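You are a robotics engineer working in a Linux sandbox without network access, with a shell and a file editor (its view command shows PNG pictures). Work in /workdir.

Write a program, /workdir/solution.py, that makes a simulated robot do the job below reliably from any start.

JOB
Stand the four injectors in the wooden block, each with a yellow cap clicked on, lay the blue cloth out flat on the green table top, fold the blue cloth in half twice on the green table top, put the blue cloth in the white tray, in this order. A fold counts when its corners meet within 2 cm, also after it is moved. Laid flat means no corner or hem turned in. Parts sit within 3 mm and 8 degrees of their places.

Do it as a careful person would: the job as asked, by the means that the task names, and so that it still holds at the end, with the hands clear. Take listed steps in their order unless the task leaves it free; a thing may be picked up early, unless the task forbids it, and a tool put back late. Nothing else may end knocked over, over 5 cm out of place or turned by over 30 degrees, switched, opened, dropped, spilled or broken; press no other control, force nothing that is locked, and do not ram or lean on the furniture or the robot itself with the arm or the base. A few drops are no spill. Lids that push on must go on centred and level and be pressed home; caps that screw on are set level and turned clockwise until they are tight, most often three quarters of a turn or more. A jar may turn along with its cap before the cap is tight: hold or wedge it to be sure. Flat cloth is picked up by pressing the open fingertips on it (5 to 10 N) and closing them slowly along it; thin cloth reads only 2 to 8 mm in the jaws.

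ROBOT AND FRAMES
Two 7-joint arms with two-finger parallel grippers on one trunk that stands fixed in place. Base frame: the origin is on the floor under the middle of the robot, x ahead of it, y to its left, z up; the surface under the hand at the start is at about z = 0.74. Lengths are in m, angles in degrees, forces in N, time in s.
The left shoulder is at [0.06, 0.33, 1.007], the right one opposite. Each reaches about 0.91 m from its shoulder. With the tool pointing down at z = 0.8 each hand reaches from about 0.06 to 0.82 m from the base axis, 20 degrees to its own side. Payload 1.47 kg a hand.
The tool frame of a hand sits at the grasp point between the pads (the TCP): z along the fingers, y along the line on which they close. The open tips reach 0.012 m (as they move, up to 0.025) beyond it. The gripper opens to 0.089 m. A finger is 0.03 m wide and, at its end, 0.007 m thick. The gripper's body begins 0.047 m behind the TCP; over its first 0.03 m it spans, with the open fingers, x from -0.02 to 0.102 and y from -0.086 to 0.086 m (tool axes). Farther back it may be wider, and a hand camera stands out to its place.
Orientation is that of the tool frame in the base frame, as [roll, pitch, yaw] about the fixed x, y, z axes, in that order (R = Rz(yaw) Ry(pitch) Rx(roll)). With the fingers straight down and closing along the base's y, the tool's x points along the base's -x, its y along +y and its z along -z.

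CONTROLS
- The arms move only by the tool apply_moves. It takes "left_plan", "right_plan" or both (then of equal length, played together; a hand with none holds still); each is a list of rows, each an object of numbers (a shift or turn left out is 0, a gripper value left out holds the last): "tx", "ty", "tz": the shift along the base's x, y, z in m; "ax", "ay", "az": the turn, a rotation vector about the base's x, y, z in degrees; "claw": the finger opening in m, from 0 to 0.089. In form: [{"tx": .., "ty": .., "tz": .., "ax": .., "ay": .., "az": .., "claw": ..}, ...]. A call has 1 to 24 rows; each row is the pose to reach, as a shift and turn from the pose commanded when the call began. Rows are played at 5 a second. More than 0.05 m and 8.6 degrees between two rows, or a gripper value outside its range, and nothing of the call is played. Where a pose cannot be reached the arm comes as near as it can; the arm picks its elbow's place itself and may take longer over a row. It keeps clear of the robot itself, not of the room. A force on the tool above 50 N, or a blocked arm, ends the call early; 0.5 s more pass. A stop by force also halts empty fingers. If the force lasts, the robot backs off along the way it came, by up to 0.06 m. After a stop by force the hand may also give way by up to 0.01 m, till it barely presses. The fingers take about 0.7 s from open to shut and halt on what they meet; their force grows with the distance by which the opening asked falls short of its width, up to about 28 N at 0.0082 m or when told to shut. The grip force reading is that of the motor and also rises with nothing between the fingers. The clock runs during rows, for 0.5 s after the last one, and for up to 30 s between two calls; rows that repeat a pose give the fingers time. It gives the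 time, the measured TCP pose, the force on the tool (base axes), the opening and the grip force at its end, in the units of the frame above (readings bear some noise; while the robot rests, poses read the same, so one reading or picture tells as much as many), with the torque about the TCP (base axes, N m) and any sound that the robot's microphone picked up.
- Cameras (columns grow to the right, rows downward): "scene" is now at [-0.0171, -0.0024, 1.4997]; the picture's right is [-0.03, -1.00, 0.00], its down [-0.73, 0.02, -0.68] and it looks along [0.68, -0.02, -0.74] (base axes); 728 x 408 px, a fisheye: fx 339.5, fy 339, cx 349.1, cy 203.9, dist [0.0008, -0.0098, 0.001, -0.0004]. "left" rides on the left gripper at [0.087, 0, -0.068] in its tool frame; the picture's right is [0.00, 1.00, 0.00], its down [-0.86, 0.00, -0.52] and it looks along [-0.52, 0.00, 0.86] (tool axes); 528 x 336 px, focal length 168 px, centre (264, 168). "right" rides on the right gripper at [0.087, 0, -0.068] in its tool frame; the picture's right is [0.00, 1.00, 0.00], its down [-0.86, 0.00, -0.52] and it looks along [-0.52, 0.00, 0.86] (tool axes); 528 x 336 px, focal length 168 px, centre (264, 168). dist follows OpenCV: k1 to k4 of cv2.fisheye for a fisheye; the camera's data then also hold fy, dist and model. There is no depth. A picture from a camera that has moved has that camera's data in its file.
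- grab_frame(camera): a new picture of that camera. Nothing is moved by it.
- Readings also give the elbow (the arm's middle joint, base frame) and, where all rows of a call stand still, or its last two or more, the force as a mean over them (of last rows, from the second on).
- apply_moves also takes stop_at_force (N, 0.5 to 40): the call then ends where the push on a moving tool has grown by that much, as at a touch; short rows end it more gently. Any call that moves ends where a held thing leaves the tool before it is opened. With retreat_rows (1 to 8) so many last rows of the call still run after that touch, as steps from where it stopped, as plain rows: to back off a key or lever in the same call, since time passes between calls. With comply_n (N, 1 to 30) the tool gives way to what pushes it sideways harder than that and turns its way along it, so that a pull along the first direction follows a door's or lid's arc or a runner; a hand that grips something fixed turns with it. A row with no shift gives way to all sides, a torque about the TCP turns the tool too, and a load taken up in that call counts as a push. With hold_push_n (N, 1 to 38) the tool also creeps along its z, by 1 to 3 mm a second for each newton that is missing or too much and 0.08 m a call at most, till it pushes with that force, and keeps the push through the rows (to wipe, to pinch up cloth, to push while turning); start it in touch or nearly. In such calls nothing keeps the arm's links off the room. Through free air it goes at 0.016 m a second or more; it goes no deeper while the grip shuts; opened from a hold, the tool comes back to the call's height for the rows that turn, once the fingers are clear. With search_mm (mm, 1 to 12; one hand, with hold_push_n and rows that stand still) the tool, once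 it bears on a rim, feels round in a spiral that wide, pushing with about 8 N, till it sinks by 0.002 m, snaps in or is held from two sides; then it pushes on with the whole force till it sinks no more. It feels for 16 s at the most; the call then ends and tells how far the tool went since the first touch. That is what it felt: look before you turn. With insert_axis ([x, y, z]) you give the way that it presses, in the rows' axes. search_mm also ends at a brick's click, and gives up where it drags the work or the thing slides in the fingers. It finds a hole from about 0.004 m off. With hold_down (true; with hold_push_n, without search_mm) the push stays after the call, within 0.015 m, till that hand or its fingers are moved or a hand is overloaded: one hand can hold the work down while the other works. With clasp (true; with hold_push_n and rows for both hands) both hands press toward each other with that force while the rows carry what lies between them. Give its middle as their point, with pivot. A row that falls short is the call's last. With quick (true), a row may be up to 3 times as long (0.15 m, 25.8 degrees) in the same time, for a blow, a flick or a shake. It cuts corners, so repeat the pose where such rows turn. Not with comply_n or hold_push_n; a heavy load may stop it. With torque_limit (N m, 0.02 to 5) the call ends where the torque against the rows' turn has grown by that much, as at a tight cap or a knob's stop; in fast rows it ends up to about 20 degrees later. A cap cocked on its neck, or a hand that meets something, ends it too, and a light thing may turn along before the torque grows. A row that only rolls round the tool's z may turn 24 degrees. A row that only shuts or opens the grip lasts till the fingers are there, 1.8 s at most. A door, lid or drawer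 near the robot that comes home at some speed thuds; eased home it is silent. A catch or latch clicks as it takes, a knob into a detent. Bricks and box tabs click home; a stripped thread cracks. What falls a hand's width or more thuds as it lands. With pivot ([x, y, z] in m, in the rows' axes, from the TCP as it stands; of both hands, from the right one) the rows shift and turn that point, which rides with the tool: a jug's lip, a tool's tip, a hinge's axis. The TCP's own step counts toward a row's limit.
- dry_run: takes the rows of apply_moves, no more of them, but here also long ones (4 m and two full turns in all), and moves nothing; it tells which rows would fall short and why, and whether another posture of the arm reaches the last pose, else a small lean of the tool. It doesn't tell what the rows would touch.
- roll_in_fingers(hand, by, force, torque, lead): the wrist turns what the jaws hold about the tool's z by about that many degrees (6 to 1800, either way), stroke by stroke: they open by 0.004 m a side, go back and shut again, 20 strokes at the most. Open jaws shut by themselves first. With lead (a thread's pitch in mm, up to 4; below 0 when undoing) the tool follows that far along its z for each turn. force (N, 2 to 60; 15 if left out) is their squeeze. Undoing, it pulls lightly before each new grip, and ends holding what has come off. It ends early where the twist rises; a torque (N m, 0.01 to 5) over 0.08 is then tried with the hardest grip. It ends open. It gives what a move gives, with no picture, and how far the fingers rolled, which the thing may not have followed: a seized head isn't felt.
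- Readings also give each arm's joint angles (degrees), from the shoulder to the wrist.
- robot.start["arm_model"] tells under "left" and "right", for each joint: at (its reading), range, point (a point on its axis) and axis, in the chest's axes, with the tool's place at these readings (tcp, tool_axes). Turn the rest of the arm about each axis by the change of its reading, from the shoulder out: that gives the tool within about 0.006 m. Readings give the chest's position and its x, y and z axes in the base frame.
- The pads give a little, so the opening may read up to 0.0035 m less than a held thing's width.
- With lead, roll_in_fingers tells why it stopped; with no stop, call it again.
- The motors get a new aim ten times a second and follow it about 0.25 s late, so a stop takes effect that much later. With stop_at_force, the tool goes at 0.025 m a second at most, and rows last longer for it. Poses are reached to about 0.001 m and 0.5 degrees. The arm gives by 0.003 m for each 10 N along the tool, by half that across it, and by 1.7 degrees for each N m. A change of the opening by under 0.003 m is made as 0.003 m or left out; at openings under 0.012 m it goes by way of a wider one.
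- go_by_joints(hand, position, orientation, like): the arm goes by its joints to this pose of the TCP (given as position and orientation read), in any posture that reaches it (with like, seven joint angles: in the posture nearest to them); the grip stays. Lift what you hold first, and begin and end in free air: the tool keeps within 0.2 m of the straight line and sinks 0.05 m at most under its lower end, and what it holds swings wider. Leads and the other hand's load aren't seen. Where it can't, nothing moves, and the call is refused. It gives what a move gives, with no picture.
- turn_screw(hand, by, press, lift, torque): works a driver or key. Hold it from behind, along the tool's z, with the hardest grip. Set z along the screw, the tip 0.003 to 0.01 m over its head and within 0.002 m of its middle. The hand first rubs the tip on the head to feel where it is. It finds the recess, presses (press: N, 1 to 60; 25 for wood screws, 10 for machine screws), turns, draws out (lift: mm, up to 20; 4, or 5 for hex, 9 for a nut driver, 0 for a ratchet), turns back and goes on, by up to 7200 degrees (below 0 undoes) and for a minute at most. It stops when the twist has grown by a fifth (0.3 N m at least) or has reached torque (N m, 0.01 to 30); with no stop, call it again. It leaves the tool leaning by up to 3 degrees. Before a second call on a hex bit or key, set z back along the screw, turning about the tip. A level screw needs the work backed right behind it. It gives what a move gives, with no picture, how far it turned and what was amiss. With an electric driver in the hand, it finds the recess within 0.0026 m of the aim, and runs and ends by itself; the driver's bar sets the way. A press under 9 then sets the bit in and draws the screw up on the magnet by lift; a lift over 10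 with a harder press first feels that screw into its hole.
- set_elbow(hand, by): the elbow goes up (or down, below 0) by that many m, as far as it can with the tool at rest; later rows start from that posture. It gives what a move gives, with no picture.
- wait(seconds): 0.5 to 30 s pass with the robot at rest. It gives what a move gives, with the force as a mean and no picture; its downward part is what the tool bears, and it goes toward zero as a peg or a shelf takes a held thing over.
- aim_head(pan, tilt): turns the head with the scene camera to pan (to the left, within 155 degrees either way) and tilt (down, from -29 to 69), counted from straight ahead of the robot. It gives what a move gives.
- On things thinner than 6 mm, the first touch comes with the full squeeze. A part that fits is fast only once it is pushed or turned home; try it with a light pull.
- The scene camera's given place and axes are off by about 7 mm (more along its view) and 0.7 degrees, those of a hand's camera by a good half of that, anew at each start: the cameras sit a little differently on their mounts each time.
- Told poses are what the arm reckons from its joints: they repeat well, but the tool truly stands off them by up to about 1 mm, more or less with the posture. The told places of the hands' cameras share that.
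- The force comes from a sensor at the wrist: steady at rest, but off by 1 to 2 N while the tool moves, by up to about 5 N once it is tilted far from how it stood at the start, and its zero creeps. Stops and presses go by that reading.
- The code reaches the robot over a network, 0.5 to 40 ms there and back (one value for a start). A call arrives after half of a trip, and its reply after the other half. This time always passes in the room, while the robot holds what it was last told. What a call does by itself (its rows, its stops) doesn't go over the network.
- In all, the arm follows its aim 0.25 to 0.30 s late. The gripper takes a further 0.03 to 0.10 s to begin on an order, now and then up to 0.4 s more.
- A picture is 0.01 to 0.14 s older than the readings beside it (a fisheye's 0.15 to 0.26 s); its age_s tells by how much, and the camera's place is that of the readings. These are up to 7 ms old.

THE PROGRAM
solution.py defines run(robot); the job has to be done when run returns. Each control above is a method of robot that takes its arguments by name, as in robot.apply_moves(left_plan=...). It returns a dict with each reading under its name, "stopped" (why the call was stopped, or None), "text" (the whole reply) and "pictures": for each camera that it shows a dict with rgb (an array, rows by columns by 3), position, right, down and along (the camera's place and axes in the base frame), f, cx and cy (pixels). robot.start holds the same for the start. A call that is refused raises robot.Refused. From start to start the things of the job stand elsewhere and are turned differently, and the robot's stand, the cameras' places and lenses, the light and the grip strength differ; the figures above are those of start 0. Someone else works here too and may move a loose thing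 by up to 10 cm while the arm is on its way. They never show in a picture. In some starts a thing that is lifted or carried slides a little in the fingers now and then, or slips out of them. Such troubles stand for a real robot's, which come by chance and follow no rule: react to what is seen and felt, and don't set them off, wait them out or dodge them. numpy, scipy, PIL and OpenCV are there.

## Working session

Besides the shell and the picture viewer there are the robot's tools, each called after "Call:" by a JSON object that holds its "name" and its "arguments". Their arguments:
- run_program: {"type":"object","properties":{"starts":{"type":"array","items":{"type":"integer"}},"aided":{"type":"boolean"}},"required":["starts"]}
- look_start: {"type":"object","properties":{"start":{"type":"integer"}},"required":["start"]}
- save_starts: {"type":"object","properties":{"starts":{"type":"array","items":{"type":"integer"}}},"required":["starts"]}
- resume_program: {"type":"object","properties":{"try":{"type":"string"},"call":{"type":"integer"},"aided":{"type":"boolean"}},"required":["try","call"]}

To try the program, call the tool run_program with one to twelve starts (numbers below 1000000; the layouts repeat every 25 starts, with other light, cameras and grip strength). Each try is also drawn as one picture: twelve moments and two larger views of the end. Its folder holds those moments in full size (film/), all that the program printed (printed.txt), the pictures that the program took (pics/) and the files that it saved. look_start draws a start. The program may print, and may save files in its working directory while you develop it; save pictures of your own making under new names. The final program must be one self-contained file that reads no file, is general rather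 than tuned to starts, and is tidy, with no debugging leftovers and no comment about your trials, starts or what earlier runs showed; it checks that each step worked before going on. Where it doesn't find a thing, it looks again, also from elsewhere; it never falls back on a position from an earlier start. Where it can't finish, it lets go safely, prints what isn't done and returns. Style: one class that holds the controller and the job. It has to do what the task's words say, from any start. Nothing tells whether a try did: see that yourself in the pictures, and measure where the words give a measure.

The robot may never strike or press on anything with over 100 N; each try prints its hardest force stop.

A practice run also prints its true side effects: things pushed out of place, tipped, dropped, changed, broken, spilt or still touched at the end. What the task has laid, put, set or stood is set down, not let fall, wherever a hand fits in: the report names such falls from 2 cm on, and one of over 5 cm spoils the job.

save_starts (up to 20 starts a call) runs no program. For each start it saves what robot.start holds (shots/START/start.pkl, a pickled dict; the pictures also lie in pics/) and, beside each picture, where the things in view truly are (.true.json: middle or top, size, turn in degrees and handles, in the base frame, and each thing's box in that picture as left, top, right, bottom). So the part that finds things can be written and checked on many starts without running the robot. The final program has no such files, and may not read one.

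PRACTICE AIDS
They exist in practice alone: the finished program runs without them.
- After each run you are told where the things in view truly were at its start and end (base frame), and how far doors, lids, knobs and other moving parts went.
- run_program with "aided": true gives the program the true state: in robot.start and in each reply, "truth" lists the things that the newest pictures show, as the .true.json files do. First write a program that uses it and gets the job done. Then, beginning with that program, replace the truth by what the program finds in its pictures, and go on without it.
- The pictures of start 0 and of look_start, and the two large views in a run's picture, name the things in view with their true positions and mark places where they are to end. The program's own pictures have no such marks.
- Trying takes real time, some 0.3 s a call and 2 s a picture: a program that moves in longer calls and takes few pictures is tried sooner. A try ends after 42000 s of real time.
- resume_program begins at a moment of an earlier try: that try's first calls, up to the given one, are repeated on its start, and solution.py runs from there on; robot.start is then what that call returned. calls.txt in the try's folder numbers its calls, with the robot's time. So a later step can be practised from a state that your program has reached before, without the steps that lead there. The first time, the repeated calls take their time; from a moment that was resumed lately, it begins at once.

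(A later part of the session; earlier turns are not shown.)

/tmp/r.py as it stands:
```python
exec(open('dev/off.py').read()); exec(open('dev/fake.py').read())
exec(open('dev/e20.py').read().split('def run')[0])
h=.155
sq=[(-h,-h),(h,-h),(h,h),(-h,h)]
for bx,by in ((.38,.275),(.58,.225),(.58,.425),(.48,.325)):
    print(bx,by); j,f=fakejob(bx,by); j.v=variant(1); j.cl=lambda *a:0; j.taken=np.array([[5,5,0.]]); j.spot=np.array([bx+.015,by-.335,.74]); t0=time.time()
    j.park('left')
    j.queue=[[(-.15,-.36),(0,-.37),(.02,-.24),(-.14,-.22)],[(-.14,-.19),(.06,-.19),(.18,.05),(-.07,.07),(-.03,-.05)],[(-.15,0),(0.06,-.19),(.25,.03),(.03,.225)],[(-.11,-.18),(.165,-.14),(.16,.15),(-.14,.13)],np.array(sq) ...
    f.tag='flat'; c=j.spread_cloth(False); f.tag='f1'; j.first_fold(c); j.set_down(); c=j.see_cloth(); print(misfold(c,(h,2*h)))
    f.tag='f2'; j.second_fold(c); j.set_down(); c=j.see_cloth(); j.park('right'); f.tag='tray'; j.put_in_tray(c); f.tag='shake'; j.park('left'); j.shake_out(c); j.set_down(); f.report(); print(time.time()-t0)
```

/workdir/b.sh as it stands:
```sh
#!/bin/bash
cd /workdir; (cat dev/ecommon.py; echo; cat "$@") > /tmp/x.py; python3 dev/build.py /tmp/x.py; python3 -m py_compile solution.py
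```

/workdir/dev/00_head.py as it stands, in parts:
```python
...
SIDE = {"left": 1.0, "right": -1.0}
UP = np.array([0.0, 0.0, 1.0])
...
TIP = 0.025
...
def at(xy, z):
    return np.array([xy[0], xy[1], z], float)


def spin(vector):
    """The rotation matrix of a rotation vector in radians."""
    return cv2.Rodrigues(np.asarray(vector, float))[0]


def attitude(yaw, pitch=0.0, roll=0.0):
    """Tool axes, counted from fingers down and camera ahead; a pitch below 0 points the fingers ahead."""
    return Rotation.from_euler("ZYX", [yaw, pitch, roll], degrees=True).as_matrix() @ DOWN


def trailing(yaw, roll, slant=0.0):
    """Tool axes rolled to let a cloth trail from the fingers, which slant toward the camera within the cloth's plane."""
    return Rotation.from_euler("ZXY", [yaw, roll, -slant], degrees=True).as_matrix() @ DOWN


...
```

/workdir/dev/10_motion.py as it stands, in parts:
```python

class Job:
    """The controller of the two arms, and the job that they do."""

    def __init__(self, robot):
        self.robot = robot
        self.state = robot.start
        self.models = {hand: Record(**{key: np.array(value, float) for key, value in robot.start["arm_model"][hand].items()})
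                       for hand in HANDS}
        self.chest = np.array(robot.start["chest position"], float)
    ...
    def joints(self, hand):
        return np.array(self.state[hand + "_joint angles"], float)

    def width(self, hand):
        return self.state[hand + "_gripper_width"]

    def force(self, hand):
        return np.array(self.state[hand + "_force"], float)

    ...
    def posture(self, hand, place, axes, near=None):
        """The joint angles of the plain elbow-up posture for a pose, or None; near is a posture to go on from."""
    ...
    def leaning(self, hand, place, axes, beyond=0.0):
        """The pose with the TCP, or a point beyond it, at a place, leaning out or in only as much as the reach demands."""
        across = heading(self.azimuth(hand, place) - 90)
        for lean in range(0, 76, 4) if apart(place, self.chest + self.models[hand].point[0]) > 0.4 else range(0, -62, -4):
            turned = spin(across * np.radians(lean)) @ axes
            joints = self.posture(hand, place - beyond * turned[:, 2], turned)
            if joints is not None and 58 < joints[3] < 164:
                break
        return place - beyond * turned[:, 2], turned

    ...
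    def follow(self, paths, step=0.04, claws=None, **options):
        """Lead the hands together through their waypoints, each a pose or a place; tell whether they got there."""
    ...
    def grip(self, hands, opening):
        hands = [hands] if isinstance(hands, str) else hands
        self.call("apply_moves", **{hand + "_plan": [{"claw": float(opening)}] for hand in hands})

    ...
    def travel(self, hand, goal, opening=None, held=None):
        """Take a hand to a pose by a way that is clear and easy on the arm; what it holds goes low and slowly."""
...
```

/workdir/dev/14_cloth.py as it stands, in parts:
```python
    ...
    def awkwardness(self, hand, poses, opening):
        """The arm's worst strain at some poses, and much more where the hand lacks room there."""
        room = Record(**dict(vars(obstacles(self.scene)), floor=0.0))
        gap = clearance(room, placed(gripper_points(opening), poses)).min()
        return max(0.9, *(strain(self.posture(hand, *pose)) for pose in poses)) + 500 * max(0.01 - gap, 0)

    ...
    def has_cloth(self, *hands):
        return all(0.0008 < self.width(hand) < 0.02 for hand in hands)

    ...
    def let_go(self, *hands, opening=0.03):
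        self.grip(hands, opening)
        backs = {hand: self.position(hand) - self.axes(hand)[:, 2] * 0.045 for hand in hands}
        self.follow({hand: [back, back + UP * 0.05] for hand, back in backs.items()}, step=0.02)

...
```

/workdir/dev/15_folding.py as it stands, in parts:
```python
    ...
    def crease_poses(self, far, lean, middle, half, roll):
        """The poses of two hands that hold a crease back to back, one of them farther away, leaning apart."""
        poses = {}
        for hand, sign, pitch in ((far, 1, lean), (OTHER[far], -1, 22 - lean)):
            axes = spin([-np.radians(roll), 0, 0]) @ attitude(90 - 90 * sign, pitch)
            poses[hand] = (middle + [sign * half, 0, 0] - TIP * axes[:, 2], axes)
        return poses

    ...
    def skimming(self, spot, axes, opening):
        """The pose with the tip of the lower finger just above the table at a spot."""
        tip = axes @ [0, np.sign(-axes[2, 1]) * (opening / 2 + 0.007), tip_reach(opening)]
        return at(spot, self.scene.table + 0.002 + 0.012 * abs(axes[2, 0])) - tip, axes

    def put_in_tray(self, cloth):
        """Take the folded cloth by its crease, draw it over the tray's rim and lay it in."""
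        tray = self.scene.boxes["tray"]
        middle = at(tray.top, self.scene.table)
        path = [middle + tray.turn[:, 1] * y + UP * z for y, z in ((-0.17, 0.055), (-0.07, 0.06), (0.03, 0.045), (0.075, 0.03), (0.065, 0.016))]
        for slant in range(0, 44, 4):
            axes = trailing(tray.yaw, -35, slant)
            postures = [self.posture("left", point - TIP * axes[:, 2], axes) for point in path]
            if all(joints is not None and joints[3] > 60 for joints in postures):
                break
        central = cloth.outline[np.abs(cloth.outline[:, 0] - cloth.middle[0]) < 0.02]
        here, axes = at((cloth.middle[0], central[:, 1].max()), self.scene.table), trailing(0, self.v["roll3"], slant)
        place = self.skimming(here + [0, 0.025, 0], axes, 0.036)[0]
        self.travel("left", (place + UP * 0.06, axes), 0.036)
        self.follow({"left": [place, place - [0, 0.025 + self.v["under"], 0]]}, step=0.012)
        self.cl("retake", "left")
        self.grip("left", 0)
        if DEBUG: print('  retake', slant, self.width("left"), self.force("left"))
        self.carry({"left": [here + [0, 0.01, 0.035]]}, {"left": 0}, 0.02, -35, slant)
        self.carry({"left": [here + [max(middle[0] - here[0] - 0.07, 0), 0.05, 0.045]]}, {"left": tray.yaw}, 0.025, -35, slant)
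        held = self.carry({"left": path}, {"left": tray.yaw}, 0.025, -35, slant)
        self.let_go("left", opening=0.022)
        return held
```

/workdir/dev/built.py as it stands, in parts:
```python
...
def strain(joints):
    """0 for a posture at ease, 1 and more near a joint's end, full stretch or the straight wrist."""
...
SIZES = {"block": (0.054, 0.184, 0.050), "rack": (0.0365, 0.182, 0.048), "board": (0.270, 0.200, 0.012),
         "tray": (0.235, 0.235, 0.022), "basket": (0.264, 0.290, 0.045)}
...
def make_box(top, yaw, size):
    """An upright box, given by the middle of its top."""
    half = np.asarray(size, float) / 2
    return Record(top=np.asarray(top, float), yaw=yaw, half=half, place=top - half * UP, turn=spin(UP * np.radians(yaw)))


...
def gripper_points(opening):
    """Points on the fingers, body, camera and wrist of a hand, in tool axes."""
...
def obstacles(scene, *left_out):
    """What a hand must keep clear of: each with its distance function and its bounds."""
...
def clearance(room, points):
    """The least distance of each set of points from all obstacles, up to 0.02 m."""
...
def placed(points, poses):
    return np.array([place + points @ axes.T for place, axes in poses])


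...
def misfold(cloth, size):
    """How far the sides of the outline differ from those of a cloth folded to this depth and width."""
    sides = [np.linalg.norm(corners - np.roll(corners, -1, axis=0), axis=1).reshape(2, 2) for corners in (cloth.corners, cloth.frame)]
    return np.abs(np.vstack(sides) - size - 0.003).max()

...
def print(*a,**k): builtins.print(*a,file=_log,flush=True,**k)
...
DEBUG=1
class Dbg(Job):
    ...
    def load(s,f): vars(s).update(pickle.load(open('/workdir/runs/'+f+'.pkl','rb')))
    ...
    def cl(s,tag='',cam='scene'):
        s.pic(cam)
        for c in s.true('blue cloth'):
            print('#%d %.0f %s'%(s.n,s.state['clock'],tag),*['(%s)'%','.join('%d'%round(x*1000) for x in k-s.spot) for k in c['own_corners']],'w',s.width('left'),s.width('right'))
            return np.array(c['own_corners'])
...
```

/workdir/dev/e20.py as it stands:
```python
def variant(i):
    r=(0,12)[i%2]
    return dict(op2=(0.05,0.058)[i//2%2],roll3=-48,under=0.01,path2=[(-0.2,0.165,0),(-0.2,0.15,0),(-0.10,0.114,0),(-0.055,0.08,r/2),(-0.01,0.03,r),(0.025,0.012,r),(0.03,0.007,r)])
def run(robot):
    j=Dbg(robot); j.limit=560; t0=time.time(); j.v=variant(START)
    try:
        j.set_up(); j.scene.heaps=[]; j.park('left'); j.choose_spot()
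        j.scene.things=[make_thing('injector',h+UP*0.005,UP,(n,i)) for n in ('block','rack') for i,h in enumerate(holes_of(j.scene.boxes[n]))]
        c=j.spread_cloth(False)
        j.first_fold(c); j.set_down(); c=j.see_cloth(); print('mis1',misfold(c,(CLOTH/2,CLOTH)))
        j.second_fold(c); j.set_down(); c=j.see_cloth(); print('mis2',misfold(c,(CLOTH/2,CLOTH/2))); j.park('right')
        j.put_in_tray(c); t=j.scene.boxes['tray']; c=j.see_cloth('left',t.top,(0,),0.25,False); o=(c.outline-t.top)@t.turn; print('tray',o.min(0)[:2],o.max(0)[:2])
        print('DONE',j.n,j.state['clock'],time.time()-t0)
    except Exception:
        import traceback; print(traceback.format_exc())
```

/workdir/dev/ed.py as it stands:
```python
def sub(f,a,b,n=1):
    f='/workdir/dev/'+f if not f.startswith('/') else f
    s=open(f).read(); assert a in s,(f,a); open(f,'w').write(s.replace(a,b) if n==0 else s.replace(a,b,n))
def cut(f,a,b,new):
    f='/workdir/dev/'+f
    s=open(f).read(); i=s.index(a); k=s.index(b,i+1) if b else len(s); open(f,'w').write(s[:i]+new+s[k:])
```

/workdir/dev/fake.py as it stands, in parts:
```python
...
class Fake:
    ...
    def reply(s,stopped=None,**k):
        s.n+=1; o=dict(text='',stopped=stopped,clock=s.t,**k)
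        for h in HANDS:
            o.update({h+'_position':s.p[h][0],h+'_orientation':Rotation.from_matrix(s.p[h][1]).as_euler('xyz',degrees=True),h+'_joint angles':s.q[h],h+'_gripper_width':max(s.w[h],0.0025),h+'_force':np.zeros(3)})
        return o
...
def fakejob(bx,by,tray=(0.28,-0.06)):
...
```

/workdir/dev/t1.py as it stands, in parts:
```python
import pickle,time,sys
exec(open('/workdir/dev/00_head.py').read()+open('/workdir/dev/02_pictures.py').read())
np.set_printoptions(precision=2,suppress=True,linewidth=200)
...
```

```bash
cd /workdir && cat > /tmp/a.py <<'E'
exec(open('dev/off.py').read())
L={}
for d in sorted(glob.glob('runs/0[23]*')):
    s=int(d.split('start')[1])%25; f=sorted(glob.glob(d+'/st*.pkl'))
    if not f: continue
    try: B=pickle.load(open(f[0],'rb'))['scene'].boxes
    except Exception: continue
    L[s]=tuple(np.round([*B['board'].top[:2],*B['tray'].top[:2],B['tray'].yaw],3).tolist())
for s in sorted(L): print(s,L[s],round(np.hypot(L[s][2]-.06,L[s][3]-.33),3))
pickle.dump(L,open('data/layouts.pkl','wb'))
E
python3 /tmp/a.py
```

```text
0 (0.429, 0.426, 0.718, 0.362, -6.939) 0.659
1 (0.48, 0.275, 0.739, 0.275, -0.005) 0.681
2 (0.43, 0.326, 0.727, 0.296, -13.317) 0.668
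3 (0.43, 0.274, 0.693, 0.214, -1.958) 0.644
4 (0.58, 0.373, 0.839, 0.374, 0.015) 0.78
5 (0.481, 0.274, 0.753, 0.264, -5.365) 0.696
6 (0.38, 0.275, 0.658, 0.263, 1.422) 0.602
7 (0.481, 0.325, 0.778, 0.265, -13.742) 0.721
8 (0.58, 0.325, 0.839, 0.326, 0.026) 0.779
10 (0.43, 0.326, 0.72, 0.298, -5.677) 0.661
12 (0.43, 0.324, 0.723, 0.308, 4.499) 0.663
13 (0.58, 0.225, 0.87, 0.192, 3.346) 0.822
14 (0.48, 0.275, 0.771, 0.209, -13.201) 0.721
```

```bash
cd /workdir && python3 - <<'E'
exec(open('dev/ed.py').read())
sub('14_cloth.py','''        room = Record(**dict(vars(obstacles(self.scene)), floor=0.0))
        gap = clearance(room, placed(gripper_points(opening), poses)).min()
''','''        points = placed(gripper_points(opening), poses)
        fingers = gripper_points(opening)[:, 2] > -0.02
        points[:, fingers, 2] = np.maximum(points[:, fingers, 2], self.scene.table + 0.009)
        gap = clearance(obstacles(self.scene), points).min()
''')
sub('15_folding.py','''            axes = spin([-np.radians(roll), 0, 0]) @ attitude(90 - 90 * sign, pitch)
            poses[hand] = (middle + [sign * half, 0, 0] - TIP * axes[:, 2], axes)
''','''            for easing in range(0, 30, 5):
                axes = spin([-np.radians(roll + SIDE[hand] * easing), 0, 0]) @ attitude(90 - 90 * sign, pitch)
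                poses[hand] = (middle + [sign * half, 0, 0] - TIP * axes[:, 2], axes)
                if within_reach(self.posture(hand, *poses[hand])) or middle[2] < self.scene.table + 0.005:
                    break
''')
sub('00_head.py','''class Job:''','''def within_reach(joints):
    return joints is not None and 58 < joints[3] < 164


class Job:''')
sub('10_motion.py','''            joints = self.posture(hand, place - beyond * turned[:, 2], turned)
            if joints is not None and 58 < joints[3] < 164:''','''            if within_reach(self.posture(hand, place - beyond * turned[:, 2], turned)):''')
cut('15_folding.py','    def put_in_tray',None,'''    def tray_poses(self, slant, turn, short):
        """The poses that draw the cloth by its crease over the tray's rim and lay it in, turned and short of the middle by so much."""
        tray = self.scene.boxes["tray"]
        axes, middle = trailing(tray.yaw + turn, -35, slant), at(tray.top, self.scene.table) - tray.turn[:, 0] * short
        return [(middle + tray.turn[:, 1] * y + UP * z - TIP * axes[:, 2], axes)
                for y, z in ((-0.19, 0.05), (-0.08, 0.06), (0.03, 0.045), (0.075, 0.034), (0.068, 0.017))]

    def put_in_tray(self, cloth):
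        """Take the folded cloth by its crease, draw it over the tray's rim and lay it in."""
        central = cloth.outline[np.abs(cloth.outline[:, 0] - cloth.middle[0]) < 0.02]
        crease = (cloth.middle[0], central[:, 1].max() - self.v["under"])

        def effort(choice):
            slant, turn, short = choice
            poses = [self.skimming(crease, trailing(0, self.v["roll3"] + slant / 3, slant), 0.036), *self.tray_poses(*choice)[:-1]]
            return self.awkwardness("left", poses, 0.036) + slant / 100 + turn / 60 + short * 10

        slant, turn, short = min(product(range(0, 40, 4), (0, 6, 12), (0, 0.015)), key=effort)
        place, axes = self.skimming(crease, trailing(0, self.v["roll3"] + slant / 3, slant), 0.036)
        self.travel("left", (place + [0, 0.03, 0.06], axes), 0.036)
        self.follow({"left": [place + [0, 0.03, 0], place]}, step=0.012)
        self.cl("retake", "left")
        self.grip("left", 0)
        if DEBUG: print('  retake', slant, turn, short, effort((slant, turn, short)), self.width("left"), self.force("left"))
        self.follow({"left": [place + [0, 0.025, 0.015], *self.tray_poses(slant, turn, short)]}, step=0.022)
        held = self.has_cloth("left")
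        self.let_go("left", opening=0.022)
        return held
''')
s=open('/tmp/r.py').read()
s=s.replace("for bx,by in ((.38,.275),(.58,.225),(.58,.425),(.48,.325)):","for bx,by,tx,ty,yaw in [pickle.load(open('data/layouts.pkl','rb'))[k] for k in (0,4,6,7,8,13,14)]+[(.58,.425,.88,.34,-20),(.53,.225,.83,.14,-20)]:").replace("fakejob(bx,by);","fakejob(bx,by); j.scene.boxes['tray']=make_box(np.array([tx,ty,.762]),yaw,SIZES['tray']);").replace("f.tag='flat';","j.queue=j.queue[3:]; f.tag='flat';").replace("print(misfold(c,(h,2*h)))","")
open('/tmp/r.py','w').write(s)
sub('fake.py','max(s.w[h],0.0025)','max(s.w[h],0.0035)')
E
python3 /tmp/r.py 2>&1 | grep -v "taut\|drag\|pinch\|  flat 0\|shake\| 7s" | cut -c1-200 | tr -s ' \n' ' ' | sed 's/ 0\.[345][0-9]* 0\.[234][0-9]* fold/\n&/g'
```

```text
0.38 0.275 0.004993506561955738 Traceback (most recent call last): File "/tmp/r.py", line 10, in <module> ~~~~~~~~~~~~~^^^ File "<string>", line 1867, in second_fold File "<string>", line 1864, in effort File "<string>", line 1865, in <genexpr> File "<string>", line 1851, in crease_poses NameError: name 'within_reach' is not defined. Did you mean: 'tip_reach'? Traceback (most recent call last):
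  File "<stdin>", line 17, in <module>
  File "<string>", line 3, in sub
AssertionError: ('/workdir/dev/00_head.py', 'class Job:')
```

```bash
cd /workdir && python3 - <<'E'
exec(open('dev/ed.py').read())
s=open('dev/00_head.py').read().rstrip('\n')+'''


def within_reach(joints):
    return joints is not None and 58 < joints[3] < 164

'''
open('dev/00_head.py','w').write(s)
sub('10_motion.py','''            joints = self.posture(hand, place - beyond * turned[:, 2], turned)
            if joints is not None and 58 < joints[3] < 164:''','''            if within_reach(self.posture(hand, place - beyond * turned[:, 2], turned)):''')
cut('15_folding.py','    def put_in_tray',None,'''    def tray_poses(self, slant, turn, short):
        """The poses that draw the cloth by its crease over the tray's rim and lay it in, turned and short of the middle by so much."""
        tray = self.scene.boxes["tray"]
        axes, middle = trailing(tray.yaw + turn, -35, slant), at(tray.top, self.scene.table) - tray.turn[:, 0] * short
        return [(middle + tray.turn[:, 1] * y + UP * z - TIP * axes[:, 2], axes)
                for y, z in ((-0.19, 0.05), (-0.08, 0.06), (0.03, 0.045), (0.075, 0.034), (0.068, 0.017))]

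    def put_in_tray(self, cloth):
        """Take the folded cloth by its crease, draw it over the tray's rim and lay it in."""
        central = cloth.outline[np.abs(cloth.outline[:, 0] - cloth.middle[0]) < 0.02]
        crease = (cloth.middle[0], central[:, 1].max() - self.v["under"])

        def effort(choice):
            slant, turn, short = choice
            poses = [self.skimming(crease, trailing(0, self.v["roll3"] + slant / 3, slant), 0.036), *self.tray_poses(*choice)[:-1]]
            return self.awkwardness("left", poses, 0.036) + slant / 100 + turn / 60 + short * 10

        slant, turn, short = min(product(range(0, 40, 4), (0, 6, 12), (0, 0.015)), key=effort)
        place, axes = self.skimming(crease, trailing(0, self.v["roll3"] + slant / 3, slant), 0.036)
        self.travel("left", (place + [0, 0.03, 0.06], axes), 0.036)
        self.follow({"left": [place + [0, 0.03, 0], place]}, step=0.012)
        self.cl("retake", "left")
        self.grip("left", 0)
        if DEBUG: print('  retake', slant, turn, short, effort((slant, turn, short)), self.width("left"), self.force("left"))
        self.follow({"left": [place + [0, 0.025, 0.015], *self.tray_poses(slant, turn, short)]}, step=0.022)
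        held = self.has_cloth("left")
        self.let_go("left", opening=0.022)
        return held
''')
s=open('/tmp/r.py').read()
s=s.replace("for bx,by in ((.38,.275),(.58,.225),(.58,.425),(.48,.325)):","for bx,by,tx,ty,yaw in [pickle.load(open('data/layouts.pkl','rb'))[k] for k in (0,4,6,7,8,13,14)]+[(.58,.425,.88,.34,-20),(.53,.225,.83,.14,-20)]:").replace("fakejob(bx,by);","fakejob(bx,by); j.scene.boxes['tray']=make_box(np.array([tx,ty,.762]),yaw,SIZES['tray']);").replace("f.tag='flat';","j.queue=j.queue[3:]; f.tag='flat';").replace("print(misfold(c,(h,2*h)))","").replace("print(bx,by);","print('@',bx,by);")
open('/tmp/r.py','w').write(s)
sub('fake.py','max(s.w[h],0.0025)','max(s.w[h],0.0035)')
E
cp /tmp/r.py dev/r6.py; python3 /tmp/r.py 2>&1 | grep -v "taut\|drag\|pinch\|  flat 0\|shake\| 7s" | sed -E 's/(\.[0-9]{3})[0-9]+/\1/g' | tr -s ' \n' ' ' | tr @ '\n'
```

```text
 0.429 0.426 fold2 left 18 0.05 0.209 retake 0 12 0 6.966 0.003 [0. 0. 0.] flat 39s J6r=16.6 f1 42s f2 54s gap=0.030 tray 17s 3.352 
 0.58 0.373 UNREACH flat left [0.768 0.164 0.884] (-40,-7,-8) swing flat left [0.38 0.45 1.09] fold2 left 11 -0.07 0.644 retake 16 12 0.015 8.981 0.003 [0. 0. 0.] flat 42s f1 41s f2 55s gap=0.015 tray 18s 4.553 
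 0.38 0.275 fold2 right 18 0.05 1.905 retake 0 0 0 6.766 0.003 [0. 0. 0.] flat 40s J4r=163 f1 41s f2 53s J6l=16 gap=0.034 tray 18s 3.283 
 0.481 0.325 fold2 left 18 -0.07 0.944 retake 8 12 0.015 8.054 0.003 [0. 0. 0.] flat 40s J6r=19.9 f1 41s f2 54s gap=0.028 tray 17s 3.360 
 0.58 0.325 fold2 left 4 -0.07 1.650 retake 12 12 0.015 8.520 0.003 [0. 0. 0.] flat 41s f1 41s f2 55s J6r=20.7 gap=0.018 tray 18s 4.253 
 0.58 0.225 UNREACH flat left [0.765 0.01 0.843] (-40,-15,-8) fold2 right 18 -0.03 0.569 retake 24 6 0.015 10.157 0.003 [0. 0. 0.] flat 40s f1 41s f2 52s gap=0.029 tray 19s J6l=11.7 J5l=121 5.033 
 0.48 0.275 fold2 right 18 0.05 0.673 retake 4 12 0.015 7.585 0.003 [0. 0. 0.] flat 40s J4r=162 J6r=21.1 f1 41s f2 53s gap=0.033 tray 18s 3.697 
 0.58 0.425 fold2 left 11 -0.07 0.263 retake 0 0 0 inf 0.003 [0. 0. 0.] UNREACH tray left [0.758 0.169 0.806] (-15,0,-38) flat 40s f1 44s f2 55s gap=0.012 tray 12s 5.060 
 0.53 0.225 fold2 right 18 0.01 0.439 retake 20 12 0.015 9.693 0.003 [0. 0. 0.] flat 43s f1 41s f2 52s gap=0.032 tray 18s J6l=14.2 J5l=122 4.664 
```

```bash
cd /workdir && python3 - <<'E'
exec(open('dev/ed.py').read())
sub('15_folding.py','''            poses = [self.skimming(crease, trailing(0, self.v["roll3"] + slant / 3, slant), 0.036), *self.tray_poses(*choice)[:-1]]
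            return self.awkwardness("left", poses, 0.036) + slant / 100 + turn / 60 + short * 10
''','''            poses = [self.skimming(crease, trailing(0, self.v["roll3"] + slant / 3, slant), 0.036), *self.tray_poses(*choice)]
            return max(0.7, *(strain(self.posture("left", *pose)) for pose in poses)) + slant / 100 + turn / 60 + short * 10
''')
sub('15_folding.py','product(range(0, 40, 4), (0, 6, 12), (0, 0.015))','product(range(0, 48, 4), (0, 6, 12, 20), (0, 0.015))')
E
python3 /tmp/r.py 2>&1 | grep "@\|retake\|tray" | sed -E 's/(\.[0-9]{3})[0-9]+/\1/g' | tr -s ' \n' ' ' | tr @ '\n'; ./b.sh dev/e20.py
```

```text
 0.429 0.426 retake 8 0 0 0.779 0.003 [0. 0. 0.] tray 17s 
 0.58 0.373 retake 20 12 0 1.174 0.003 [0. 0. 0.] tray 18s 
 0.38 0.275 retake 0 0 0 0.738 0.003 [0. 0. 0.] tray 18s 
 0.481 0.325 retake 12 12 0 1.102 0.003 [0. 0. 0.] tray 18s 
 0.58 0.325 retake 16 12 0 1.130 0.003 [0. 0. 0.] tray 18s 
 0.58 0.225 retake 24 6 0.015 1.766 0.003 [0. 0. 0.] tray 19s J6l=11.7 J5l=121 
 0.48 0.275 retake 8 12 0 0.987 0.003 [0. 0. 0.] tray 18s 
 0.58 0.425 retake 36 20 0.015 2.249 0.003 [0. 0. 0.] tray 22s J6l=18.9 J5l=144 clr=0.003 
 0.53 0.225 retake 16 20 0.015 1.659 0.003 [0. 0. 0.] tray 18s J6l=19.5 
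```

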